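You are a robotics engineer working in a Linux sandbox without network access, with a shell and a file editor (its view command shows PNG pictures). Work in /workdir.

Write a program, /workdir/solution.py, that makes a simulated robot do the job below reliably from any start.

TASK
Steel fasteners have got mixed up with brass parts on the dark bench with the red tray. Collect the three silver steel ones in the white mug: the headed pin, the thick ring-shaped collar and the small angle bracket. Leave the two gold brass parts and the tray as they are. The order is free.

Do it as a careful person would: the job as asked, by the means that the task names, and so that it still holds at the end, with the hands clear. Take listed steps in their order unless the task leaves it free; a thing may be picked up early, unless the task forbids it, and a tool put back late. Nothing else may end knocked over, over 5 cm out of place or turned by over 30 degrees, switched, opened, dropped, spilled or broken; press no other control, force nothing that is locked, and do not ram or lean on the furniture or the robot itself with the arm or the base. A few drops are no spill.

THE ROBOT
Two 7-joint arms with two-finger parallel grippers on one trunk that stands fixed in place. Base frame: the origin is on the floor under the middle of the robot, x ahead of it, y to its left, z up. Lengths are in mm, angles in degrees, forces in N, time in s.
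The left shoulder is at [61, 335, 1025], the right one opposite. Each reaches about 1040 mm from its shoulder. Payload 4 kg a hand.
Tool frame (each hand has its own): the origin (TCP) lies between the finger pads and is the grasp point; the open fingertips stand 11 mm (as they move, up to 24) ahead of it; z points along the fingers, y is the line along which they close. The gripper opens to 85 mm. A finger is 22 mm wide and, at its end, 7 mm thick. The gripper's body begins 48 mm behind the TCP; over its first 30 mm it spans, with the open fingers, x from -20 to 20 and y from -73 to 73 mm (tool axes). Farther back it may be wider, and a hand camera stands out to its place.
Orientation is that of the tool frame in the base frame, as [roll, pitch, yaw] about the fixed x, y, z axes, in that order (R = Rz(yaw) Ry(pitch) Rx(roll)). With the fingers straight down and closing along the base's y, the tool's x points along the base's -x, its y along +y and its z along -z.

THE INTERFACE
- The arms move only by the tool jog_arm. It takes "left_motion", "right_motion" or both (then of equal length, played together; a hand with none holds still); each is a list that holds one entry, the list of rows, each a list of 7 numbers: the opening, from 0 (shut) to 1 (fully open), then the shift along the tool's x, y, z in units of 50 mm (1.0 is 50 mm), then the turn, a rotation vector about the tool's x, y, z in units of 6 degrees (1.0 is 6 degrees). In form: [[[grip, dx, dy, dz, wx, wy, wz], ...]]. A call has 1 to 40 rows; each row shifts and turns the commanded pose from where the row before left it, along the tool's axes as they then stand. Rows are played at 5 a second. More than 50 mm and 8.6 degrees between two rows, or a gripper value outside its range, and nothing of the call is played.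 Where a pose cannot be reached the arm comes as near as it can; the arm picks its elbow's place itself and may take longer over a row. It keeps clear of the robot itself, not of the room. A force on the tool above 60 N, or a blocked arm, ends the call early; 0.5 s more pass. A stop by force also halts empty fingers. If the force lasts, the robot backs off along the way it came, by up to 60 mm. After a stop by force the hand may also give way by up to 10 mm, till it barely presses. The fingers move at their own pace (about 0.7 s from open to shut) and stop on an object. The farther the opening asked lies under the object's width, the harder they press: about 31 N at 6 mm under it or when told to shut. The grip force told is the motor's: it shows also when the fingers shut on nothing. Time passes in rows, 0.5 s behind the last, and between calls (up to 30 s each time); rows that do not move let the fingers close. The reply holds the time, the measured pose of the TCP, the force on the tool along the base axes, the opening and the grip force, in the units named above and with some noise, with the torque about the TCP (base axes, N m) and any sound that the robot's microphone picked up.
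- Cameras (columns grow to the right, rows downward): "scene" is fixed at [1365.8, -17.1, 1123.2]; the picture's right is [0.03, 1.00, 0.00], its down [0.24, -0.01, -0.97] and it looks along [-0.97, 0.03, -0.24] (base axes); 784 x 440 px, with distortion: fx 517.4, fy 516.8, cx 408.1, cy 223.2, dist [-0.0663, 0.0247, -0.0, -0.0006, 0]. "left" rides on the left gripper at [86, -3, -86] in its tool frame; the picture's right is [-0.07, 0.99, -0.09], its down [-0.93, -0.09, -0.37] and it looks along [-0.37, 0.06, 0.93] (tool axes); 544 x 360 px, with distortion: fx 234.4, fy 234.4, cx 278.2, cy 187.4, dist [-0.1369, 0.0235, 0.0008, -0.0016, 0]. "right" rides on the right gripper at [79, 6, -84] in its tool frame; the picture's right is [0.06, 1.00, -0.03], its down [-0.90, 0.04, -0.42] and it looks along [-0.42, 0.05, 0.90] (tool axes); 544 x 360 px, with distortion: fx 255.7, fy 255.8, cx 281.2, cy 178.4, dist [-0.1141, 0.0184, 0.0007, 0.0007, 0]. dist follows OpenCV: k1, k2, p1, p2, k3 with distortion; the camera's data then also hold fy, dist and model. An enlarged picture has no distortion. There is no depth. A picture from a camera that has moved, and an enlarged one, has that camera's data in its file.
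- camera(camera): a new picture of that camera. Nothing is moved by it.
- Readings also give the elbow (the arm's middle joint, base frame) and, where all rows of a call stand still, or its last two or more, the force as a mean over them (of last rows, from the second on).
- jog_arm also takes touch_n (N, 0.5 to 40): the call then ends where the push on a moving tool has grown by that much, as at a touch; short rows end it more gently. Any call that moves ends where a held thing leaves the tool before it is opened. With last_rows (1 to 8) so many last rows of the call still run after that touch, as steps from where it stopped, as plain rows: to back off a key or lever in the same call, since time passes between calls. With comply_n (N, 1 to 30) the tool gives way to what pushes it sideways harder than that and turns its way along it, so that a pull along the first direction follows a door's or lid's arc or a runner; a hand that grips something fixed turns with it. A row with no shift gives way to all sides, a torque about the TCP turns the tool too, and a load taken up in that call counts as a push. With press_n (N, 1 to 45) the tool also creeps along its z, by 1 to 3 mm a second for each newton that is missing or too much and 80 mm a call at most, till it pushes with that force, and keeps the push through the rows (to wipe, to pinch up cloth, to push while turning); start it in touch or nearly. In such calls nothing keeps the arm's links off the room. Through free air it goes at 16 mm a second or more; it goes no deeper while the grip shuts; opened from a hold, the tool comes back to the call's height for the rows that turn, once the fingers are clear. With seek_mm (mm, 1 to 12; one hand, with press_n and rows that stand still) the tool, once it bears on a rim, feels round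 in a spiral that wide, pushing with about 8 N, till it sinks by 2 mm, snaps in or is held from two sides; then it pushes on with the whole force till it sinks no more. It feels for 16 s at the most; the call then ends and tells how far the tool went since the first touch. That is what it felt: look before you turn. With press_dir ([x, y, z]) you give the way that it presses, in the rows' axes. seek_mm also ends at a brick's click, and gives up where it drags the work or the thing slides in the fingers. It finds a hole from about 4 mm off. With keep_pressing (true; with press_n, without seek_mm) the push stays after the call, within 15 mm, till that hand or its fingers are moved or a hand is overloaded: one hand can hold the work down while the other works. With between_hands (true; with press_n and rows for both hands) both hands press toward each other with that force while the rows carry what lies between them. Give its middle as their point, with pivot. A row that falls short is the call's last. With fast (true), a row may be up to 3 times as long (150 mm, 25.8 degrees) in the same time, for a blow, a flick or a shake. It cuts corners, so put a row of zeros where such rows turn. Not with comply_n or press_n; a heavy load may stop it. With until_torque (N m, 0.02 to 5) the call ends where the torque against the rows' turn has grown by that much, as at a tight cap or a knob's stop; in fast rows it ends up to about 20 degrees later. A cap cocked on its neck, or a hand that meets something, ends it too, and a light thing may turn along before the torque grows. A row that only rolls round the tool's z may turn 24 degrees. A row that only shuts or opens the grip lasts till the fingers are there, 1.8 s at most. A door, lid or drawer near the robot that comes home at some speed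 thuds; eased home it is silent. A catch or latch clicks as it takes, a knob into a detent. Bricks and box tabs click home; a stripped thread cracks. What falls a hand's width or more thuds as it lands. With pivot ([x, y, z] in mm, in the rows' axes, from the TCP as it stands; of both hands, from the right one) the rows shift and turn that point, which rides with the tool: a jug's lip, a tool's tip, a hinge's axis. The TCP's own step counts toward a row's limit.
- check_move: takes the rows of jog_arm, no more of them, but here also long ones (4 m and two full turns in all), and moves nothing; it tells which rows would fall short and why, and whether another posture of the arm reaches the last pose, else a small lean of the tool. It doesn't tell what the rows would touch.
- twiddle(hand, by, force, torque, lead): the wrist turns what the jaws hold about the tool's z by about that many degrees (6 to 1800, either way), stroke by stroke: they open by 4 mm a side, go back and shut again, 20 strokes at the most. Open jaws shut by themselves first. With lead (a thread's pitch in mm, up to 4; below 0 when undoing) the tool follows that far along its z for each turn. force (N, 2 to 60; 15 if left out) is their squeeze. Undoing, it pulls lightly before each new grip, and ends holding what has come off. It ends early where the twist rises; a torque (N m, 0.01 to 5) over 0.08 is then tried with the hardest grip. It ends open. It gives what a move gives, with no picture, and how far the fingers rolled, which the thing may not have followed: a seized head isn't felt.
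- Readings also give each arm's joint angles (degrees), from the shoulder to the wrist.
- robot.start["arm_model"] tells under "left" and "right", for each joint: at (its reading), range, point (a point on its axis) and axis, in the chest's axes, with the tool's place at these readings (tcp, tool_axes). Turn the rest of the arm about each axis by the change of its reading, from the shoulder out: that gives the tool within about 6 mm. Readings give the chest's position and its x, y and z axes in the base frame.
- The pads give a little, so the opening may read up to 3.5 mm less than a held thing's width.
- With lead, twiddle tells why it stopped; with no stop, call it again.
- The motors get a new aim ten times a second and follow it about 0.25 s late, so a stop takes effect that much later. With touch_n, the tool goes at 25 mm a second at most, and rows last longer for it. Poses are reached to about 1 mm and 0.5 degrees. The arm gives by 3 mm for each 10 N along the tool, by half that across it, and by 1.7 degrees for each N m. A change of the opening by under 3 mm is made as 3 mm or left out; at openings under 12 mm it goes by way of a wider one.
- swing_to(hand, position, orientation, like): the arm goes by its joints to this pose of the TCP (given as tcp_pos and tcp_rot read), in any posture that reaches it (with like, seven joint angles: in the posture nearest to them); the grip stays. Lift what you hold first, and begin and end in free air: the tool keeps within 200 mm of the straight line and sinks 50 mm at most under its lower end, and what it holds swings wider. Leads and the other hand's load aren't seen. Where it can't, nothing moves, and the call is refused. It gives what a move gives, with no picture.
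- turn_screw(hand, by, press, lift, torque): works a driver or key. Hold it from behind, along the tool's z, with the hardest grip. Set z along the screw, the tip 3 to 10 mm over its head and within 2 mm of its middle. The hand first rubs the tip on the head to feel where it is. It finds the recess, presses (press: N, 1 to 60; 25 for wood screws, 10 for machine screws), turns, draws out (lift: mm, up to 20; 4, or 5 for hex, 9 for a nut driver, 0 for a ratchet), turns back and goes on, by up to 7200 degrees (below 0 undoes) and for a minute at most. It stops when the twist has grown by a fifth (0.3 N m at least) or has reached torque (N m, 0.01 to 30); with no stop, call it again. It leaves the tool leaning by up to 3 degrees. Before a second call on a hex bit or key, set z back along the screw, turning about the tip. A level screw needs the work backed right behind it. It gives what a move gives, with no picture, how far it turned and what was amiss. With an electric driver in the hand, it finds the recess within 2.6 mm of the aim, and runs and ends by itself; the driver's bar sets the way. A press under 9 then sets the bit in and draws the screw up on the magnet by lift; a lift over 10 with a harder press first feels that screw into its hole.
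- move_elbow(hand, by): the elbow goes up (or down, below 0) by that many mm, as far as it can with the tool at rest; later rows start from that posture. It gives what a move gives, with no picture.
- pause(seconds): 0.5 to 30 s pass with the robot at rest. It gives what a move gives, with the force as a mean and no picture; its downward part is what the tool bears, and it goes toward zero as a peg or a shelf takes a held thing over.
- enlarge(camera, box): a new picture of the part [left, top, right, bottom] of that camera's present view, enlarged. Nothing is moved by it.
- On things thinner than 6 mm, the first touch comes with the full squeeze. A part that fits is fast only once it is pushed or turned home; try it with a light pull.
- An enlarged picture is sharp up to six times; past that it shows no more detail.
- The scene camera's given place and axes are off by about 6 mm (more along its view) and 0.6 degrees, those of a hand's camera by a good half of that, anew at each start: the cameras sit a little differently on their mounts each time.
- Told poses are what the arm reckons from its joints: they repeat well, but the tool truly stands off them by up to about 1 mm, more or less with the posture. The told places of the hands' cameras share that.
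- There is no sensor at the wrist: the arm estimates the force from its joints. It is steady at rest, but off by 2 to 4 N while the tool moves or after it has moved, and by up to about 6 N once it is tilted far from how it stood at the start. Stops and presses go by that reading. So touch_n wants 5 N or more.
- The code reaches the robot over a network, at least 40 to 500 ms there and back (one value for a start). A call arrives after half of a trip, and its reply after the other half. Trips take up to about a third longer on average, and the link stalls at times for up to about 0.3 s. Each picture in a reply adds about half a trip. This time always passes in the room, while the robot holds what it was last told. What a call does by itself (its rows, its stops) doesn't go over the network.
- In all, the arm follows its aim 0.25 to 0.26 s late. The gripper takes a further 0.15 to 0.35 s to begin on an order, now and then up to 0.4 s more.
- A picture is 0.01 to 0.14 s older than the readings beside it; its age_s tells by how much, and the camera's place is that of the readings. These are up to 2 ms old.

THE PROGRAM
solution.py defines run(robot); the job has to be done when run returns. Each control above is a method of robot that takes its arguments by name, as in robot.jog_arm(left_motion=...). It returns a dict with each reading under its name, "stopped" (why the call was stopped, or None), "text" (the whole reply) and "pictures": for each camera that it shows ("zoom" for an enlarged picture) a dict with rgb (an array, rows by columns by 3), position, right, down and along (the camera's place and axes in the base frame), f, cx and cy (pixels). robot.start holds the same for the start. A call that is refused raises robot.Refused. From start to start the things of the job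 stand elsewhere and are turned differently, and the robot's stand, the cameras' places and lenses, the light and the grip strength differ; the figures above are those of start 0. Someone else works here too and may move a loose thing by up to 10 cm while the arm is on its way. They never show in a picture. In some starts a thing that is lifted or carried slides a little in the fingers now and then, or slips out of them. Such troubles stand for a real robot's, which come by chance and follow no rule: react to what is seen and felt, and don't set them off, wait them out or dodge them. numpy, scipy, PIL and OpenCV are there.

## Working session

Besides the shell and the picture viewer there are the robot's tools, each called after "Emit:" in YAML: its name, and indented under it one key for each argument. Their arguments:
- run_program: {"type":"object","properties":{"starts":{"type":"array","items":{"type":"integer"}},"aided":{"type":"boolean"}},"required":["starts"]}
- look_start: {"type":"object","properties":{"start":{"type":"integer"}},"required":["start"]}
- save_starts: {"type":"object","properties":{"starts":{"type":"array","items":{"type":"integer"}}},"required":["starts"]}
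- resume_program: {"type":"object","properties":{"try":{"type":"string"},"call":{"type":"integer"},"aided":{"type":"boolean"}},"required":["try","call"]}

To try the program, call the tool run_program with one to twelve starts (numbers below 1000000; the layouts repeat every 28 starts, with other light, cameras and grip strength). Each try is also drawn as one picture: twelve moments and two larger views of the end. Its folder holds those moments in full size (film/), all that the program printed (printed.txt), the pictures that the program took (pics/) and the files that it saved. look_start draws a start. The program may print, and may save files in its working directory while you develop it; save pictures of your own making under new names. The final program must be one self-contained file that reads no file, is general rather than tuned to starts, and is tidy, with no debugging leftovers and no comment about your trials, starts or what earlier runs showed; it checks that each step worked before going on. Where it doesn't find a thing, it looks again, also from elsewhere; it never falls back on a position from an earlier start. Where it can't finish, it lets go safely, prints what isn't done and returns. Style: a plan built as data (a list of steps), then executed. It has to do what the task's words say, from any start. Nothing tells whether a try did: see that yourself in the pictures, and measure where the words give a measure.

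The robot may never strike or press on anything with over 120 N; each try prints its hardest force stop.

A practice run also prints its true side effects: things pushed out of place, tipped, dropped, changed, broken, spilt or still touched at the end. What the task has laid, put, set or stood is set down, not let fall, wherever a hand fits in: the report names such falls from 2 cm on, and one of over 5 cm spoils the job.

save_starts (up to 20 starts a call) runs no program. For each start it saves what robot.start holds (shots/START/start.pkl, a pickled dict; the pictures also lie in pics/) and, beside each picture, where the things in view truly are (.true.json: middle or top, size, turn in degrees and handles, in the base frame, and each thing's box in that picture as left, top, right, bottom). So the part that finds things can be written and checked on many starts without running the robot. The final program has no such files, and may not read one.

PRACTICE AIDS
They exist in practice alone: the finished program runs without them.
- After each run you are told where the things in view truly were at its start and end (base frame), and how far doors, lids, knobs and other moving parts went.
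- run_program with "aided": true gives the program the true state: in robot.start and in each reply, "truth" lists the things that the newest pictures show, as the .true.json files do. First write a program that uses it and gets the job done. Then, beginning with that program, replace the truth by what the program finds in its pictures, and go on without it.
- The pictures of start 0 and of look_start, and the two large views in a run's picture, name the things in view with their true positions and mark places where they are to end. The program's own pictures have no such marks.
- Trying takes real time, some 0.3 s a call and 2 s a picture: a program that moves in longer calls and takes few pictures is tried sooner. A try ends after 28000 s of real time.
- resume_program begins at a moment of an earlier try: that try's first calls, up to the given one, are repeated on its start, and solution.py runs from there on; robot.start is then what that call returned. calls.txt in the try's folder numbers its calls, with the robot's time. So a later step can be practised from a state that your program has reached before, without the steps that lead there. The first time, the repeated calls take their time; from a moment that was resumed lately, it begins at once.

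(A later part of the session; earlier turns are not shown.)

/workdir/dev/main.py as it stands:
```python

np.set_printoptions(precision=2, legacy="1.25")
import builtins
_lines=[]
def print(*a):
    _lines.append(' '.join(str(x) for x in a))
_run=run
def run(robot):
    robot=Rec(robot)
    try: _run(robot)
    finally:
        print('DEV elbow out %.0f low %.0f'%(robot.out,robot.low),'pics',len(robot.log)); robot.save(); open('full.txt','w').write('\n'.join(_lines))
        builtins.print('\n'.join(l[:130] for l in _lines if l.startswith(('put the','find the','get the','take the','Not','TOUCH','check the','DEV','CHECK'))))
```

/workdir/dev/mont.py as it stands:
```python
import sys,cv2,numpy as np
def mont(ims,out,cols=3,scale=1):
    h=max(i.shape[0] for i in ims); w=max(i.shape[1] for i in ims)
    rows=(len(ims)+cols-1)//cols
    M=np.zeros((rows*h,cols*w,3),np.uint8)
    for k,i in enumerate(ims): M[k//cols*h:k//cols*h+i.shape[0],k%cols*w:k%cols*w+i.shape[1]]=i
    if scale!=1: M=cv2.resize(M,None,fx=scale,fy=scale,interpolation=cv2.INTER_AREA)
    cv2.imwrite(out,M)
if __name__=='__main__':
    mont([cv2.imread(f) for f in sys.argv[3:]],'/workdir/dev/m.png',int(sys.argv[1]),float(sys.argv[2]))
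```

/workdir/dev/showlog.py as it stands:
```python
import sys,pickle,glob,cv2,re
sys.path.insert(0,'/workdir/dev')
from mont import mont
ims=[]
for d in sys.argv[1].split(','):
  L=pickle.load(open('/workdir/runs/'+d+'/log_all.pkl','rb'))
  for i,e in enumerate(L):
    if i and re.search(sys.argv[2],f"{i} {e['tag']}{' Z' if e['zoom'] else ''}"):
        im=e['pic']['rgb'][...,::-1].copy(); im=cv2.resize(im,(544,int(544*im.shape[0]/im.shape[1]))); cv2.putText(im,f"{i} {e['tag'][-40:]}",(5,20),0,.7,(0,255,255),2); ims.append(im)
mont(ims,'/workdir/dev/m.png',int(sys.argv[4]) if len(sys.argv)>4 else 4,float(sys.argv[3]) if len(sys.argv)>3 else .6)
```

```bash
cd /workdir && grep "WAY\|HELD\|AIM\|LOWERED\|OPENED\|ERR [pbc]\|put the" runs/013_start13/full.txt | cut -c1-170 | head -62; python dev/showlog.py 013_start11 '^[3-8] ' 0.6 6; cp dev/m.png dev/m2.png; python dev/showlog.py 013_start13 'look_into|aim|reach_for' 0.42 8
```

```text
   ERR bracket [ 1.07 -0.09 -0.38] yaw 1 tilt 0/0
WAY bracket right 82 True 2 26 [716.51 -33.93 795.    29.99  -0.69   0.   -91.36] [672.66 125.65 854.79  17.14 -31.31   0.    40.  ]
   ERR bracket [ 2.19  1.36 -0.63] yaw -0 tilt 0/0
put the bracket in the mug: it slipped out of the fingers
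   ERR bracket [0.82 0.17 0.48] yaw -0 tilt 0/0
WAY bracket right 70 True 2 26 [717.29 -33.71 795.86  30.    -0.65   0.   -91.27] [671.26 125.44 855.29  17.14 -31.31   0.    40.  ]
   ERR bracket [ 2.06  0.75 -0.7 ] yaw 0 tilt 0/0
HELD bracket [-0.55  0.22  0.84] 2.246039671714457 [0.91]
   ERR bracket [-0.33  0.11 -0.86] yaw -2 tilt 68/67
AIM 40.22050408391741 [670.67 126.32 859.05  17.14 -31.31   0.    40.  ] 0.41265857524767285 [ -1.43   0.22 -75.65]
LOWERED True [ -4.44   1.83 -29.24]
OPENED 5.394002503917633 19.9 19.9 -2.5 [0.5, 0.5, 1.6]
   ERR collar [ 0.46  0.88 -0.4 ] yaw -88 tilt 0/0
WAY collar left 76 True 36 60 [ 728.34 -166.    791.25  -21.21  -21.22    0.    -45.  ] [673.71 142.59 843.69  -0.     0.     0.   -20.  ]
   ERR collar [ 0.11  0.01 -0.77] yaw -88 tilt 0/0
HELD collar [-0.54 -0.13  0.86] 3.8474674191056373 [0.87]
   ERR collar [0.44 0.55 1.6 ] yaw -129 tilt 34/30
AIM 37.4466358480931 [673.8  141.98 843.33  -0.     0.     0.   -20.  ] 0.33174133243452353 [ -0.7   -0.22 -64.37]
LOWERED False [ -4.75   2.45 -21.73]
OPENED 1.841026901636667 37.561540352455 37.9 0.08021491671226423 [1.0, 1.1, -0.4]
   ERR pin [1.17 0.7  0.72] yaw -88 tilt 0/0
WAY pin left 30 True 14 38 [786.9  -87.09 808.26 -15.03 -25.97   0.   -30.07] [678.3  141.54 844.87  -0.     0.     0.   -20.  ]
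   ERR pin [0.15 0.43 0.49] yaw -88 tilt 0/0
put the pin in the mug: it slipped out of the fingers
   ERR pin [ 0.42  0.55 -0.34] yaw -86 tilt 0/0
WAY pin left 30 True 14 38 [786.15 -86.25 807.2  -15.   -25.98   0.   -30.  ] [677.54 141.62 844.9   -0.     0.     0.   -20.  ]
   ERR pin [-0.1   0.04 -0.76] yaw -86 tilt 0/0
HELD pin [ 0.51 -0.09 -0.03] 0.14215139712694416 [0.82]
   ERR pin [-0.05 -0.11 -0.01] yaw -113 tilt 30/30
AIM 18.05230226022336 [677.28 141.5  844.85  -0.     0.     0.   -20.  ] 0.17325543477555458 [  0.08   0.2  -75.55]
LOWERED False [ -0.25   0.94 -15.79]
HELD pin [ 0.25 -0.16 -0.3 ] 0.21964768028047135 [0.81]
   ERR pin [0.28 0.14 0.27] yaw -113 tilt 30/30
AIM 18.231372217544543 [677.19 141.51 844.65  -0.     0.     0.   -20.  ] 0.28284264067846715 [  0.09   0.01 -75.75]
LOWERED False [  0.49   0.45 -14.57]
HELD pin [0.11 0.06 0.19] 0.3727314400000388 [0.79]
   ERR pin [0.53 0.49 0.59] yaw -109 tilt 30/30
AIM 18.036921956524747 [673.95 142.79 838.69  -0.     0.     0.   -20.  ] 0.31622772989487125 [ -3.35   0.89 -81.21]
LOWERED False [ -2.44   1.61 -14.8 ]
put the pin in the mug: the pin catches on the mug
   ERR pin [1.03 0.61 0.72] yaw 92 tilt 101/101
put the pin in the mug: no way to take the pin
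   ERR pin [1.   0.07 1.49] yaw 92 tilt 101/101
put the pin in the mug: no way to take the pin
   ERR pin [0.95 0.63 1.01] yaw 92 tilt 101/101
WAY pin right 165 True 40 47 [ 816.38 -134.39  795.54   13.6   -14.78    0.     30.79] [672.38 143.47 872.84   7.09 -24.22   0.   140.  ]
   ERR pin [0.28 0.64 0.83] yaw 92 tilt 101/101
put the pin in the mug: the fingers shut to 8.4 mm, which is not the pin
   ERR pin [ 0.39 -0.08  0.25] yaw 91 tilt 101/100
put the pin in the mug: no way to take the pin
   ERR pin [ 0.29 -0.02  0.4 ] yaw 91 tilt 101/100
put the pin in the mug: no way to take the pin
   ERR pin [0.3  0.08 0.23] yaw 91 tilt 101/100
put the pin in the mug: no way to take the pin
   ERR pin [0.32 0.05 0.38] yaw 91 tilt 101/100
put the pin in the mug: no way to take the pin
   ERR pin [0.28 0.17 0.04] yaw 91 tilt 101/100
put the pin in the mug: no way to take the pin
   ERR pin [0.2  0.03 0.54] yaw 91 tilt 101/100
put the pin in the mug: no way to take the pin
   ERR pin [0.23 0.36 0.21] yaw 91 tilt 101/100
put the pin in the mug: no way to take the pin
```

View /workdir/dev/m2.png

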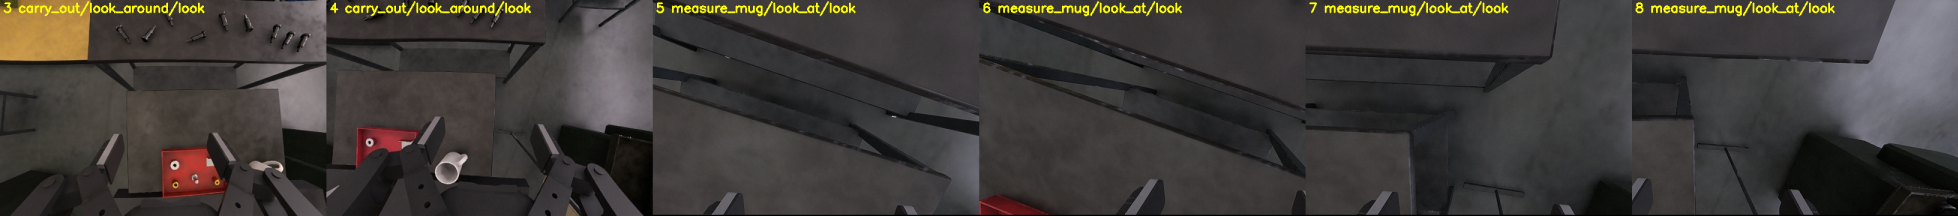

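View /workdir/dev/m.png

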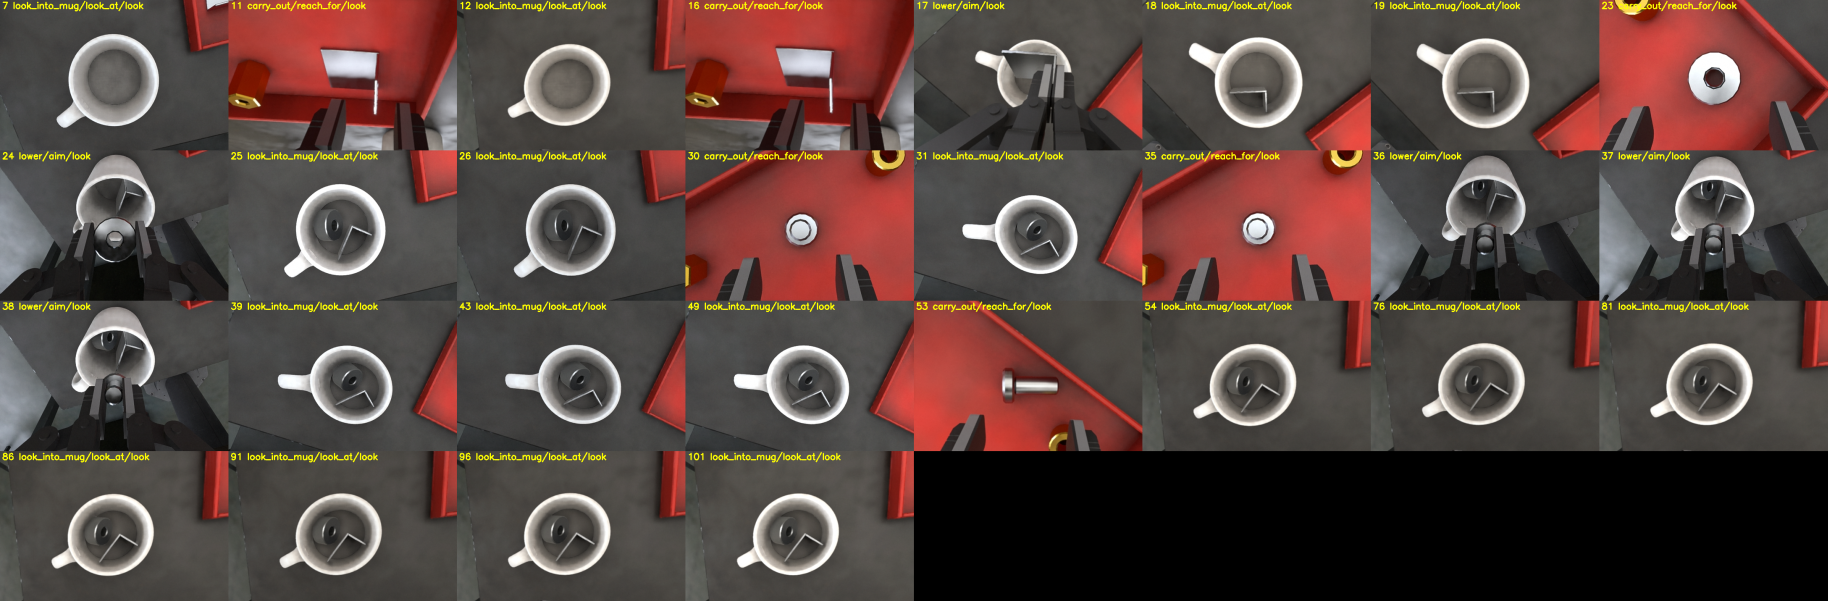

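```bash
cd /workdir && ls . src dev runs && wc -l src/* && cat build.sh && cat src/10_base.py src/12_shapes.py
```

```text
.:
build.sh
dev
pics
runs
shots
solution.py
src
start0

dev:
_all.py
collect.py
collect2.py
lib0.py
m.png
m0.png
m1.png
m2.png
main.py
mont.py
mounts.pkl
mounts2.pkl
off.py
rec.py
showlog.py
sliptest.py
t1.py
t10.py
t11.py
t12.py
t13.py
t14.py
t2.py
t3.py
t4.py
t5.py
t6.py
t7.py
t8.py
t9.py

runs:
002_start1
003_start2
004_start5
005_start5
006_start5
007_start3
007_start8
008_start10
008_start11
008_start12
008_start14
008_start6
009_start12
009_start8
010_start10
010_start2
010_start5
011_start2
012_start12
012_start14
012_start3
012_start8
013_start0
013_start1
013_start11
013_start13
013_start15
013_start9

src:
10_base.py
12_shapes.py
15_view.py
20_arm.py
30_planner.py
40_job.py
  114 src/10_base.py
  225 src/12_shapes.py
  279 src/15_view.py
  183 src/20_arm.py
  168 src/30_planner.py
  482 src/40_job.py
 1451 total
#!/bin/sh
cd /workdir
if [ "$1" = final ]; then cat src/*.py | grep -v '# DEV$' > solution.py; else cat src/*.py dev/rec.py dev/main.py $1 > solution.py; fi
python -c "import ast;ast.parse(open('solution.py').read())" && wc -l solution.py
from collections import deque, namedtuple
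from contextlib import suppress
from dataclasses import dataclass, field, replace
from functools import lru_cache
from itertools import chain, islice, product

import cv2
import numpy as np
from scipy.ndimage import map_coordinates
from scipy.optimize import least_squares
from scipy.spatial.transform import Rotation

X, Y, Z = np.eye(3)
FULL_OPEN = 85.0


class Trouble(Exception):
    """A step did not work."""


# ---------------------------------------------------------------- geometry

def turn(vector):
    """Rotation matrix (or matrices) of a rotation vector in degrees."""
    return Rotation.from_rotvec(vector, degrees=True).as_matrix()


def turn_vector(matrix):
    return Rotation.from_matrix(matrix).as_rotvec(degrees=True)


def rotated(matrix, v):
    return v @ matrix.T if matrix.ndim == 2 else (matrix @ v[..., None])[..., 0]


def unit(v):
    return v / np.maximum(np.linalg.norm(v, axis=-1, keepdims=True), 1e-9)


def length(v):
    return np.linalg.norm(v, axis=-1)


def dot(a, b):
    return np.sum(a * b, axis=-1)


def angle(a, b):
    return np.degrees(np.arccos(np.clip(dot(unit(a), unit(b)), -1, 1)))


def swing(a, b):
    """Rotation vector of the shortest turn from direction a to direction b."""
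    return unit(np.cross(a, b)) * np.asarray(angle(a, b))[..., None]


def heading(degrees):
    a = np.radians(degrees)
    return np.stack([np.cos(a), np.sin(a), 0 * a], axis=-1)


def grid(*axes):
    return np.stack(np.meshgrid(*axes, indexing="ij"), axis=-1).reshape(-1, len(axes)).astype(float)


@dataclass(frozen=True, eq=False)
class Pose:
    """A place p and axes R; both may be stacks of many."""
    p: np.ndarray = field(default_factory=lambda: np.zeros(3))
    R: np.ndarray = field(default_factory=lambda: np.eye(3))

    def __call__(self, points):
        return rotated(self.R, points) + self.p

    def __matmul__(self, other):
        return Pose(self(other.p), self.R @ other.R)

    def __getitem__(self, index):
        return Pose(self.p[index], self.R[index])

    def inverse(self):
        back = self.R.swapaxes(-1, -2)
        return Pose(-rotated(back, self.p), back)

    def shifted(self, by):
        return Pose(self.p + by, self.R)

    def at_height(self, z):
        return self.shifted(Z * (z - self.p[2]))

    def nudged(self, six, axes=np.eye(3)):
        return Pose(self.p + axes @ six[:3], turn(axes @ six[3:6]) @ self.R)


def stacked(poses):
    return Pose(np.reshape([pose.p for pose in poses], (-1, 3)), np.reshape([pose.R for pose in poses], (-1, 3, 3)))


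def turn_between(a, b):
    """The angle between the axes of two poses."""
    return np.degrees(np.arccos(np.clip((np.sum(a.R * b.R, axis=(-1, -2)) - 1) / 2, -1, 1)))


def attitude(lean, yaw):
    """Tool axes: fingers down, tool x at the heading yaw, then leant by a level rotation vector."""
    return turn(lean) @ turn(np.multiply.outer(yaw, Z)) @ turn(180 * X)


def leans(most, step):
    """Level rotation vectors up to that many degrees."""
    steps = np.arange(-(most // step), most // step + 1) * step
    vectors = grid(steps, steps, [0])
    return vectors[length(vectors) <= most]


# ---------------------------------------------------------------- shapes

def line_samples(a, b, spacing):
    count = max(int(length(b - a) / spacing), 1)
    return a + np.outer((np.arange(count) + 0.5) / count, b - a), np.tile(unit(b - a), (count, 1))


def circle_samples(radius, z, spacing):
    round_about = np.linspace(0, 360, max(int(2 * np.pi * radius / spacing), 6), endpoint=False)
    return radius * heading(round_about) + z * Z, heading(round_about + 90)


def spread(a, b, spacing):
    return np.linspace(a, b, int(np.ceil((b - a) / spacing)) + 1)


def joined(samples):
    return tuple(np.concatenate(column) for column in zip(*samples))


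def slab(starts, rays, low, high):
    """The stretch of each ray that lies between two planes."""
    rays = np.where(abs(rays) < 1e-9, 1e-9, rays)
    a, b = (low + 0.1 - starts) / rays, (high - 0.1 - starts) / rays
    return np.minimum(a, b), np.maximum(a, b)


class Box:
    def __init__(self, a, b):
        self.low, self.high = np.minimum(a, b).astype(float), np.maximum(a, b).astype(float)
        self.corners = grid(*zip(self.low, self.high))

    def creases(self, spacing):
        return [line_samples(a, b, spacing) for a, b in product(self.corners, repeat=2)
                if np.count_nonzero(b - a) == 1 and (b - a).sum() > spacing]

    def contours(self, eye, spacing):
        return []

    def skin(self, spacing):
        points = grid(*(spread(a, b, spacing) for a, b in zip(self.low, self.high)))
        return points[np.any((points == self.low) | (points == self.high), axis=1)]

    def distance(self, points):
        return length(points - np.clip(points, self.low, self.high))

    def crossing(self, starts, rays):
        enter, leave = slab(starts, rays, self.low, self.high)
        return enter.max(axis=-1), leave.min(axis=-1)


class Drum:
    """An upright cylinder, perhaps with a bore and with chamfered ends."""

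    def __init__(self, radius, low, high, bore=0.0, chamfer=0.0):
        self.radius, self.low, self.high, self.bore, self.chamfer = radius, low, high, bore, chamfer
        self.corners = joined(circle_samples(radius, z, radius / 4) for z in (low, high))[0]

    def creases(self, spacing):
        return [circle_samples(self.bore, z, spacing) for z in (self.low, self.high) if self.bore]

    def contours(self, eye, spacing):
        edges = [circle_samples(self.radius - self.chamfer, z, spacing) if (eye[2] - z) * out > 0
                 else circle_samples(self.radius, z - out * self.chamfer, spacing)
                 for z, out in ((self.low, -1), (self.high, 1))]
        if length(eye[:2]) > 1.5 * self.radius:
            aside = np.array([1, -1]) * np.arccos(self.radius / length(eye[:2]))
            feet = self.radius * heading(np.degrees(np.arctan2(eye[1], eye[0]) + aside))
            edges += [line_samples(foot + self.low * Z, foot + self.high * Z, spacing) for foot in feet]
        return edges

    def skin(self, spacing):
        return joined(circle_samples(r, z, spacing) for r in spread(self.bore, self.radius, spacing)
                      for z in spread(self.low, self.high, spacing) if r == self.radius or z in (self.low, self.high))[0]

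    def distance(self, points):
        z = points[..., 2]
        return np.hypot(np.maximum(length(points[..., :2]) - self.radius, 0), z - np.clip(z, self.low, self.high))

    def crossing(self, starts, rays):
        enter, leave = slab(starts[..., 2], rays[..., 2], self.low, self.high)
        starts, rays = starts[..., :2], rays[..., :2]
        speed = dot(rays, rays) + 1e-12
        middle = -dot(starts, rays) / speed
        half = np.sqrt(np.maximum(middle ** 2 - (dot(starts, starts) - (self.radius - 0.1) ** 2) / speed, 0))
        return np.maximum(enter, middle - half), np.minimum(leave, middle + half)


class Shape:
    """A thing made of boxes and drums. downs: its directions that can point down when it lies at rest."""

    def __init__(self, solids, downs=(-Z,), spacing=1.5):
        self.solids, self.spacing = solids, spacing
        self.downs = unit(np.array(downs, float))
        self.creases = [edge for solid in solids for edge in solid.creases(spacing)]
        self.corners = np.concatenate([solid.corners for solid in solids])
        self.skin = np.concatenate([solid.skin(2 * spacing) for solid in solids])
        self.round = all(isinstance(solid, Drum) for solid in solids)

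    def clearance(self, points):
        return min(solid.distance(points).min(initial=np.inf) for solid in self.solids)

    def hit(self, starts, rays, near=0.0, far=np.inf):
        hits = False
        for solid in self.solids:
            enter, leave = solid.crossing(starts, rays)
            hits = hits | (np.minimum(leave, far) > np.maximum(enter, near))
        return hits

    def edges(self, eye):
        """Points and directions of the edges that show from a place, all in the shape's frame."""
        contours = [edge for solid in self.solids for edge in solid.contours(eye, self.spacing)]
        points, tangents = joined(self.creases + contours)
        seen = ~self.hit(points, unit(eye - points))
        return points[seen], tangents[seen]

    def contrast(self, step):
        """How much a step in colour across an edge looks like an edge of this thing."""
        return length(step)

    def lies_alike(self, a, b):
        """Whether the shape fills nearly the same space in two poses."""
        points = (a.inverse() @ b)(self.corners)
        return np.min([solid.distance(points) for solid in self.solids], axis=0).max() < 5

    def rests(self):
        """Poses at rest on a level plane through the origin."""
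        for down in self.downs:
            base = turn(swing(down, -Z))
            for yaw in [0] if self.round and abs(down[2]) > 0.99 else range(0, 360, 9):
                yield Pose(Z * (self.corners @ down).max(), turn(yaw * Z) @ base)


class Tray(Shape):
    """The tray is known by its red outline; the edges run so that their normals point into it."""
    SIZE, WALL = np.array([260.0, 180.0, 30.0]), 4.0

    def __init__(self):
        x, y, z = self.SIZE * [0.5, 0.5, 1]
        self.block = Shape([Box((-x, -y, 0), (x, y, z))], spacing=6)
        walls = [Box((s * x, -y, 0), (s * (x - self.WALL), y, z)) for s in (1, -1)]
        walls += [Box((-x, s * y, 0), (x, s * (y - self.WALL), z)) for s in (1, -1)]
        super().__init__(walls + [Box((-x, -y, 0), (x, y, self.WALL))], spacing=6)

    def edges(self, eye):
        points, tangents = joined(self.block.creases)
        rays = unit(points - eye)
        across = np.cross(rays, tangents)
        ahead, behind = (self.block.hit(points + s * across, rays, near=-np.inf) for s in (1, -1))
        return points[ahead != behind], (tangents * np.where(ahead, 1, -1)[:, None])[ahead != behind]

    def contrast(self, step):
        return step[..., 0] - step[..., 1]


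class Mug(Shape):
    """The mug is known by its bright rounded lip; the edges' normals point into the lip."""

    def __init__(self, size=1.0):
        self.radius, self.height, self.bore, self.depth = size * np.array([40.0, 96.0, 34.7, 89.0])
        super().__init__([Drum(self.radius, 0, self.height), Box((0, -10, 0), (80, 10, 88))], spacing=2)

    def edges(self, eye):
        lip = 2.0
        points, tangents = circle_samples(self.radius - lip, self.height - lip, self.spacing)
        rays = unit(points - eye)
        outward = dot(rays, np.cross(tangents, Z))
        tangents = -tangents * np.sign(outward)[:, None]
        points = points - lip * unit(np.cross(rays, tangents))
        return points[abs(outward) > 0.03], tangents[abs(outward) > 0.03]

    def contrast(self, step):
        return step.sum(axis=-1) / np.sqrt(3)


def tip_reach(opening):
    """How far the fingertips stand ahead of the TCP; the fingers swing on links of 57.5 mm."""
    return np.sqrt(57.5 ** 2 - (opening / 2 - 5.8) ** 2) - 32.7


class PadSides(Shape):
    """The pale sides of the two finger pads that face the hand camera, in the tool frame."""

    def __init__(self, opening):
        inner, tip = opening / 2, tip_reach(opening)
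        super().__init__([Box((10.5, s * (inner + 1.8), tip - 37.7), (10.5, s * (inner + 6.9), tip - 3.4))
                          for s in (1, -1)], spacing=1)
        loops = [side.corners[[1, 3, 2, 0, 1]] for side in self.solids]
        self.outline = joined(line_samples(a, b, self.spacing) for loop in loops for a, b in zip(loop, loop[1:]))

    def edges(self, eye):
        return self.outline

    def contrast(self, step):
        return step[..., 1]


@lru_cache(maxsize=None)
def gripper(opening):
    """The gripper in the tool frame: pads, finger backs, knuckles, links and body."""
    inner, tip = opening / 2, tip_reach(opening)
    solids = [Drum(47, -260, -95), Box((-38, -38, -95), (38, 38, -64)), Box((-70, -25, -115), (0, 25, -65))]
    for s in (1, -1):
        solids += [Box((-11, s * inner, tip), (11, s * (inner + 7.5), tip - 38)),
                   Box((-7.5, s * inner, tip - 3), (7.5, s * (inner + 13.7), tip - 38)),
                   Box((-14, s * inner, tip - 38), (14, s * (inner + 20), tip - 43)),
                   Box((-15, s * inner, tip - 43), (15, s * (inner + 33), tip - 56)),
                   Box((-20, s * inner, tip - 56), (20, s * min(inner + 50, 75), -48)),
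                   Box((-20, 0, -48), (20, s * 73, -95))]
    return Shape(solids, spacing=4)


CAMERA = Shape([Box((55, -30, -175), (115, 30, -65))], spacing=6)
TRAY, MUG = Tray(), Mug()
BRASS = Shape([Drum(14, 0, 32)])
STEEL = {
    "bracket": Shape([Box((-26, -20, -12), (26, 20, -10)), Box((-26, 18, -12), (26, 20, 12))],
                     downs=[-Z, Y, X, -X, (0, -22, 38)]),
    "collar": Shape([Drum(18, -9, 9, bore=7.2, chamfer=1)], downs=[-Z, X]),
    "pin": Shape([Drum(13, -20, -12, chamfer=1.5), Drum(7, -13, 20, chamfer=1.5)], downs=[-Z, (32, 0, 6)]),
}
Thing = namedtuple("Thing", "shape pose")
```

```bash
cd /workdir && cat src/15_view.py
```

```text
# ---------------------------------------------------------------- pictures

class View:
    """A picture with its camera. screens: (shape, pose) of things that may hide others in it."""

    def __init__(self, picture, mount_error=Pose(), screens=()):
        self.rgb = np.asarray(picture["rgb"], np.float32)
        self.size = np.array(self.rgb.shape[1::-1])
        self.focal = np.array([picture["f"], picture.get("fy", picture["f"])])
        self.centre = np.array([picture["cx"], picture["cy"]]) - 0.5
        self.dist = np.array(picture.get("dist", np.zeros(5)), float)
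        self.soft = cv2.GaussianBlur(self.rgb, (0, 0), 0.8)
        axes = Rotation.from_matrix(np.column_stack([picture["right"], picture["down"], picture["along"]]))
        self.pose = Pose(np.array(picture["position"], float), axes.as_matrix()) @ mount_error
        self.screens = list(screens)

    def pixels(self, local):
        """Where points given in the camera's frame show; those out of its field land far outside."""
        x, y = np.moveaxis(local[..., :2] / np.maximum(local[..., 2:], 1.0), -1, 0)
        k1, k2, p1, p2, k3 = self.dist
        r = np.minimum(x * x + y * y, 4.0)
        radial = 1 + r * (k1 + r * (k2 + r * k3))
        bent = np.stack([x * radial + 2 * p1 * x * y + p2 * (r + 2 * x * x),
                         y * radial + 2 * p2 * x * y + p1 * (r + 2 * y * y)], axis=-1)
        return bent * self.focal + self.centre

    def project(self, points):
        return self.pixels((points - self.pose.p) @ self.pose.R)

    def shows(self, points):
        at = self.project(points)
        shown = np.all((at > 2) & (at < self.size - 3), axis=-1)
        for shape, pose in self.screens:
            shown &= ~shape.hit(pose.inverse()(points), (self.pose.p - points) @ pose.R, near=0.015, far=1)
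        return shown

    def colours(self, at):
        where = [at[..., 1], at[..., 0]]
        return np.stack([map_coordinates(self.soft[..., c], where, order=1, mode="nearest") for c in range(3)], -1)

    def top_view(self, middle, half, cell):
        """The picture laid onto the level plane round middle: places, their colours, and which are seen."""
        steps = np.arange(-half, half + cell / 2, cell)
        places = middle + grid(steps, steps, [0]).reshape(len(steps), len(steps), 3)
        return places, self.colours(self.project(places)), self.shows(places)


# ---------------------------------------------------------------- fitting shapes to pictures

@dataclass
class Match:
    """Edge points of a shape, with where a picture shows an edge beside each."""
    view: View
    points: np.ndarray
    normals: np.ndarray
    found: np.ndarray
    scale: np.ndarray
    extent: np.ndarray
    clearness: np.ndarray

    def gaps(self, pose, size):
        return dot(self.view.project(pose(self.points * size)) - self.found, self.normals) / self.scale

    def errors(self, pose, size, slack):
        gaps = self.gaps(pose, size) / slack
        return np.sign(gaps) * np.sqrt(np.log1p(gaps ** 2) * self.clearness * self.extent / 4)


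def match_edges(view, shape, pose, size, reach):
    """Seeks the best edge in the picture within reach mm across each edge point of a shape."""
    points, tangents = shape.edges(pose.inverse()(view.pose.p))
    seen = view.shows(pose(points))
    points, tangents = points[seen], tangents[seen]
    at = view.project(pose(points * size))
    along = view.project(pose(points * size + tangents)) - at
    scale = view.focal[0] / ((pose(points) - view.pose.p) @ view.pose.R[:, 2])
    extent = shape.spacing * np.minimum(length(along) / scale, 1)
    along = unit(along)
    normals = along[:, ::-1] * [-1, 1]
    reach = np.maximum(reach * scale, 2.0)[:, None]
    steps = np.arange(-int(reach.max(initial=2)) - 2, int(reach.max(initial=2)) + 3)
    rungs = at[:, None] + steps[:, None] * normals[:, None]
    strips = np.stack([view.colours(rungs + s * along[:, None]) for s in (-1.5, 0, 1.5)])
    strength = shape.contrast(np.gradient(strips.mean(axis=0), axis=1)) - length(strips[2] - strips[0]) / 3
    before, here, after = strength[:, :-2], strength[:, 1:-1], strength[:, 2:]
    offsets = steps[1:-1] + (after - before) / np.maximum(2 * (2 * here - before - after), 1e-6)
    peaks = np.maximum(here, 0) * ((here >= before) & (here > after) & (abs(offsets) <= reach))
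    best = np.arange(len(at)), np.argmax(np.sqrt(peaks) * np.exp(-0.7 * (steps[1:-1] / reach) ** 2), axis=1)
    found = at + np.where(peaks[best] > 0, offsets[best], 0)[:, None] * normals
    return Match(view, points, normals, found, scale, extent, peaks[best] ** 2 / (peaks[best] ** 2 + 4.0 ** 2))


@dataclass
class Fit:
    """A fitted pose and size, with the mm of its edges that each picture should show and does show."""
    shape: Shape
    pose: Pose
    size: float
    due: np.ndarray
    shown: np.ndarray

    @property
    def share(self):
        return self.shown / np.maximum(self.due, 40)

    @property
    def score(self):
        return float(np.mean(self.shown - 0.3 * self.due))


def fit(views, shape, prior, level=4.0, height=0.3, tilt=0.05, yaw=5.0, size=0.002, reaches=(3, 2, 1.2),
        scale=1.0, axes=np.eye(3)):
    """Fits a shape's edges to pictures. The figures say how far the prior may well be off (mm, degrees, share)."""
    give, change = np.array([level, level, height, tilt, tilt, yaw, size]), np.zeros(7)

    def state(change):
        return prior.nudged(change * give, axes), scale + change[6] * size

    def matches_within(reach):
        return [match_edges(view, shape, *state(change), reach) for view in views]

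    def errors(change, matches, slack):
        return np.concatenate([change] + [match.errors(*state(change), slack) for match in matches])

    for reach in reaches:
        change = least_squares(errors, change, args=(matches_within(reach), reach / 3),
                               method="lm", max_nfev=60, xtol=1e-3, ftol=1e-3).x
    near = max(reaches[-1], 1.2)
    matches = matches_within(near)
    shown = [np.sum(m.extent * m.clearness * np.exp(-(m.gaps(*state(change)) / near) ** 2)) for m in matches]
    return Fit(shape, *state(change), np.array([m.extent.sum() for m in matches]), np.array(shown))


def best_fit(views, shape, priors, **give):
    """The best of the fits from several priors; the first one stands unless another is clearly better."""
    first, *others = (fit(views, shape, prior, **give) for prior in priors)
    return max([first] + [other for other in others if other.score > 1.1 * first.score + 5], key=lambda one: one.score)


def fit_pads(view, opening, tool):
    """The pose at which the tool seems to stand in a picture of its own fingers."""
    pads = PadSides(opening)
    points, tangents = (column[::3] for column in pads.outline)
    inward = np.cross(tangents, X)
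    shifts = grid(np.arange(-15, 15.1), np.arange(-15, 15.1), np.arange(-15, 15.1, 2)) @ view.pose.R.T
    inside, outside = (view.colours(view.project(tool(points + s * 1.1 * inward) + shifts[:, None])) for s in (1, -1))
    likeness = np.tanh(pads.contrast(inside - outside) / 25).sum(axis=1)
    return fit([view], pads, tool.shifted(shifts[likeness.argmax()]), height=4, tilt=0.2, yaw=0.2, reaches=(1.5, 1, 0.7))


# ---------------------------------------------------------------- finding things

def is_red(rgb):
    return (rgb[..., 0] > 45) & (rgb[..., 0] > 1.55 * rgb[..., 1:].max(axis=-1))


def is_gold(rgb):
    red, green, blue = np.moveaxis(rgb, -1, 0)
    return (green > 0.55 * red) & (green > 45) & (blue < 0.62 * green)


def spot_tray(views):
    """The tray's rough pose: where a red rectangle of its size explains the pictures best, at any bench height."""
    cell, best, pose = 8.0, 0.0, None
    steps = np.arange(-21, 22) * cell
    around = grid(steps, steps, [0]).reshape(len(steps), len(steps), 3)
    stencils = {yaw: np.all(abs(around @ turn(yaw * Z)) <= TRAY.SIZE / 2, axis=-1) for yaw in range(0, 180, 6)}
    for z in range(620, 960, 12):
        votes = 0.0
        for view in views:
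            places, colours, seen = view.top_view(np.array([640.0, 0, z]), 560, cell)
            votes = votes + seen * unit(view.pose.p - places)[..., 2] ** 2 * np.where(is_red(colours), 1.0, -0.7)
        for yaw, stencil in stencils.items():
            fringe = cv2.dilate(stencil.astype(np.uint8), np.ones((5, 5), np.uint8)) & ~stencil
            score = cv2.filter2D(votes, -1, (stencil * 1.0 - fringe) / stencil.sum())
            if score.max() > best:
                best = score.max()
                pose = Pose(places.reshape(-1, 3)[score.argmax()] - 24 * Z, turn(yaw * Z))
    print("TRAY", best)  # DEV
    return pose if best > 0.4 else None


def spot_mugs(views, middle, half):
    """Poses, the likeliest first, at which the pictures show a bright ring like the mug's rim."""
    cell, votes = 3.0, 0.0
    ring = heading(np.arange(0, 360, 18))[:, :2] / cell
    for view in views:
        places, colours, seen = view.top_view(middle + MUG.height * Z, half, cell)
        white = np.log(colours.min(axis=-1) + 20)
        rim, beyond, whole = (
            np.sort([np.roll(image, shift, (0, 1)) for shift in np.rint(radius * ring).astype(int)], axis=0)
            for image, radius in ((cv2.dilate(white, None), MUG.radius - 3), (white, MUG.radius + 9), (seen, MUG.radius)))
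        votes = votes + cv2.dilate(whole[3] * np.maximum(rim[4] - beyond[8], -0.2), np.ones((5, 5), np.uint8))
    votes, places = cv2.GaussianBlur(votes, (0, 0), 1.5).ravel(), places.reshape(-1, 3)
    for _ in range(3):
        if votes.max() > 0.2:
            place = places[votes.argmax()]
            print("MUG?", place, votes.max())  # DEV
            yield Pose(place - MUG.height * Z)
            votes[length(places - place) < 50] = 0


def spot_handle(view, mug):
    """The mug's pose, turned so that its x points along the handle."""
    headings = np.arange(0, 360, 5)
    spokes = mug.p + 78 * Z + np.arange(48, 68, 3)[:, None, None] * heading(headings)
    white = view.colours(view.project(spokes)).min(axis=-1)
    ridge = (white - np.maximum(np.roll(white, 4, axis=1), np.roll(white, -4, axis=1))).mean(axis=0)
    return Pose(mug.p, turn(headings[ridge.argmax()] * Z))


def mug_bottom(view, mug):
    """How strong the edges are in the bottom of the mug, spot by spot."""
    places, colours, _ = view.top_view(mug.p + 15 * Z, 32, 0.5)
    shade = np.log(cv2.GaussianBlur(colours.mean(axis=-1), (0, 0), 1.2) + 15)
    return np.hypot(*np.gradient(shade, 0.5)) * (length((places - mug.p)[..., :2]) < 31)


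def has_new_edges(now, before):
    return np.count_nonzero(now > 1.5 * cv2.dilate(before, None, iterations=3) + 0.025) > 140


def spot_brass(view, ground, half):
    """Places of the golden things within half mm of a place on the ground."""
    places, colours, seen = view.top_view(ground + 26 * Z, half, 2.0)
    count, labels = cv2.connectedComponents((is_gold(colours) & seen).astype(np.uint8))
    blobs = [places[labels == label] for label in range(1, count)]
    return [blob.mean(axis=0) - 26 * Z for blob in blobs if 25 < len(blob) < 300]


def edge_field(colours, seen):
    """For each cell, how clearly an edge runs through it and which way (as the doubled angle)."""
    soft = cv2.GaussianBlur(colours, (0, 0), 0.8)
    dx, dy = np.gradient(soft, axis=0), np.gradient(soft, axis=1)
    weight = cv2.erode(seen.astype(np.uint8), None, iterations=2) / (dot(dx, dx) + dot(dy, dy) + 7.0 ** 2)
    return (np.stack([dot(dy, dy) - dot(dx, dx), -2 * dot(dx, dy)], axis=-1) * weight[..., None]).astype(np.float32)


def edge_stencil(shape, pose, eye, middle, cell, span):
    """The edge field that a shape should make on the level plane round middle."""
    points, tangents = shape.edges(pose.inverse()(eye))
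    rays = pose(np.stack([points, points + shape.spacing * tangents])) - eye
    start, end = (eye - middle + rays * (middle[2] - eye[2]) / rays[..., 2:])[..., :2]
    (dx, dy), extent = (end - start).T, length(end - start) + 1e-6
    stencil = np.zeros((2 * span + 1, 2 * span + 1, 2), np.float32)
    cells = np.clip(np.rint(start / cell).astype(int) + span, 0, 2 * span)
    np.add.at(stencil, tuple(cells.T), np.stack([dx * dx - dy * dy, 2 * dx * dy], axis=-1) / extent[:, None])
    crowding = cv2.GaussianBlur(length(stencil), (0, 0), 1.2) * 3 / cell
    return stencil / np.maximum(crowding, 1)[..., None]


def spot_part(view, shape, ground, half):
    """Ways, the likeliest first, in which a steel part may lie within half mm of a place on the ground."""
    cell, span = 1.25, 36
    middle = ground + 15 * Z
    places, colours, seen = view.top_view(middle, (span + int(half / cell)) * cell, cell)
    brass = cv2.dilate(cv2.erode(is_gold(colours).astype(np.uint8), None), None, iterations=2)
    edges = edge_field(colours, seen & (brass == 0))
    shifts, guesses, given = places[span:-span, span:-span] - middle, [], []
    for rest in shape.rests():
        stencil = edge_stencil(shape, rest.shifted(ground), view.pose.p, middle, cell, span)
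        scores = cv2.matchTemplate(edges, stencil, cv2.TM_CCORR) - 0.3 * length(stencil).sum()
        peaks = (scores > 8) & (scores == cv2.dilate(scores, None, iterations=6))
        guesses += [(score, rest.shifted(ground + shift)) for score, shift in zip(scores[peaks], shifts[peaks])]
    for score, pose in sorted(guesses, key=lambda guess: -guess[0])[:300]:
        if all(length(pose.p - other.p) > 8 or turn_between(pose, other) > 25 for other in given):
            given.append(pose)
            if looks_steel(view, shape, pose):
                yield score, pose


def looks_steel(view, shape, pose):
    """Whether a thing shows neither golden nor as red as the bare tray (steel mirrors some red)."""
    outline = cv2.convexHull(np.rint(view.project(pose(shape.corners))).astype(np.int32))
    colours = view.soft[cv2.fillConvexPoly(np.zeros(view.rgb.shape[:2], np.uint8), outline, 1) > 0]
    return is_red(colours).sum() < 0.8 * len(colours) and is_gold(colours).sum() < 0.2 * len(colours)
```

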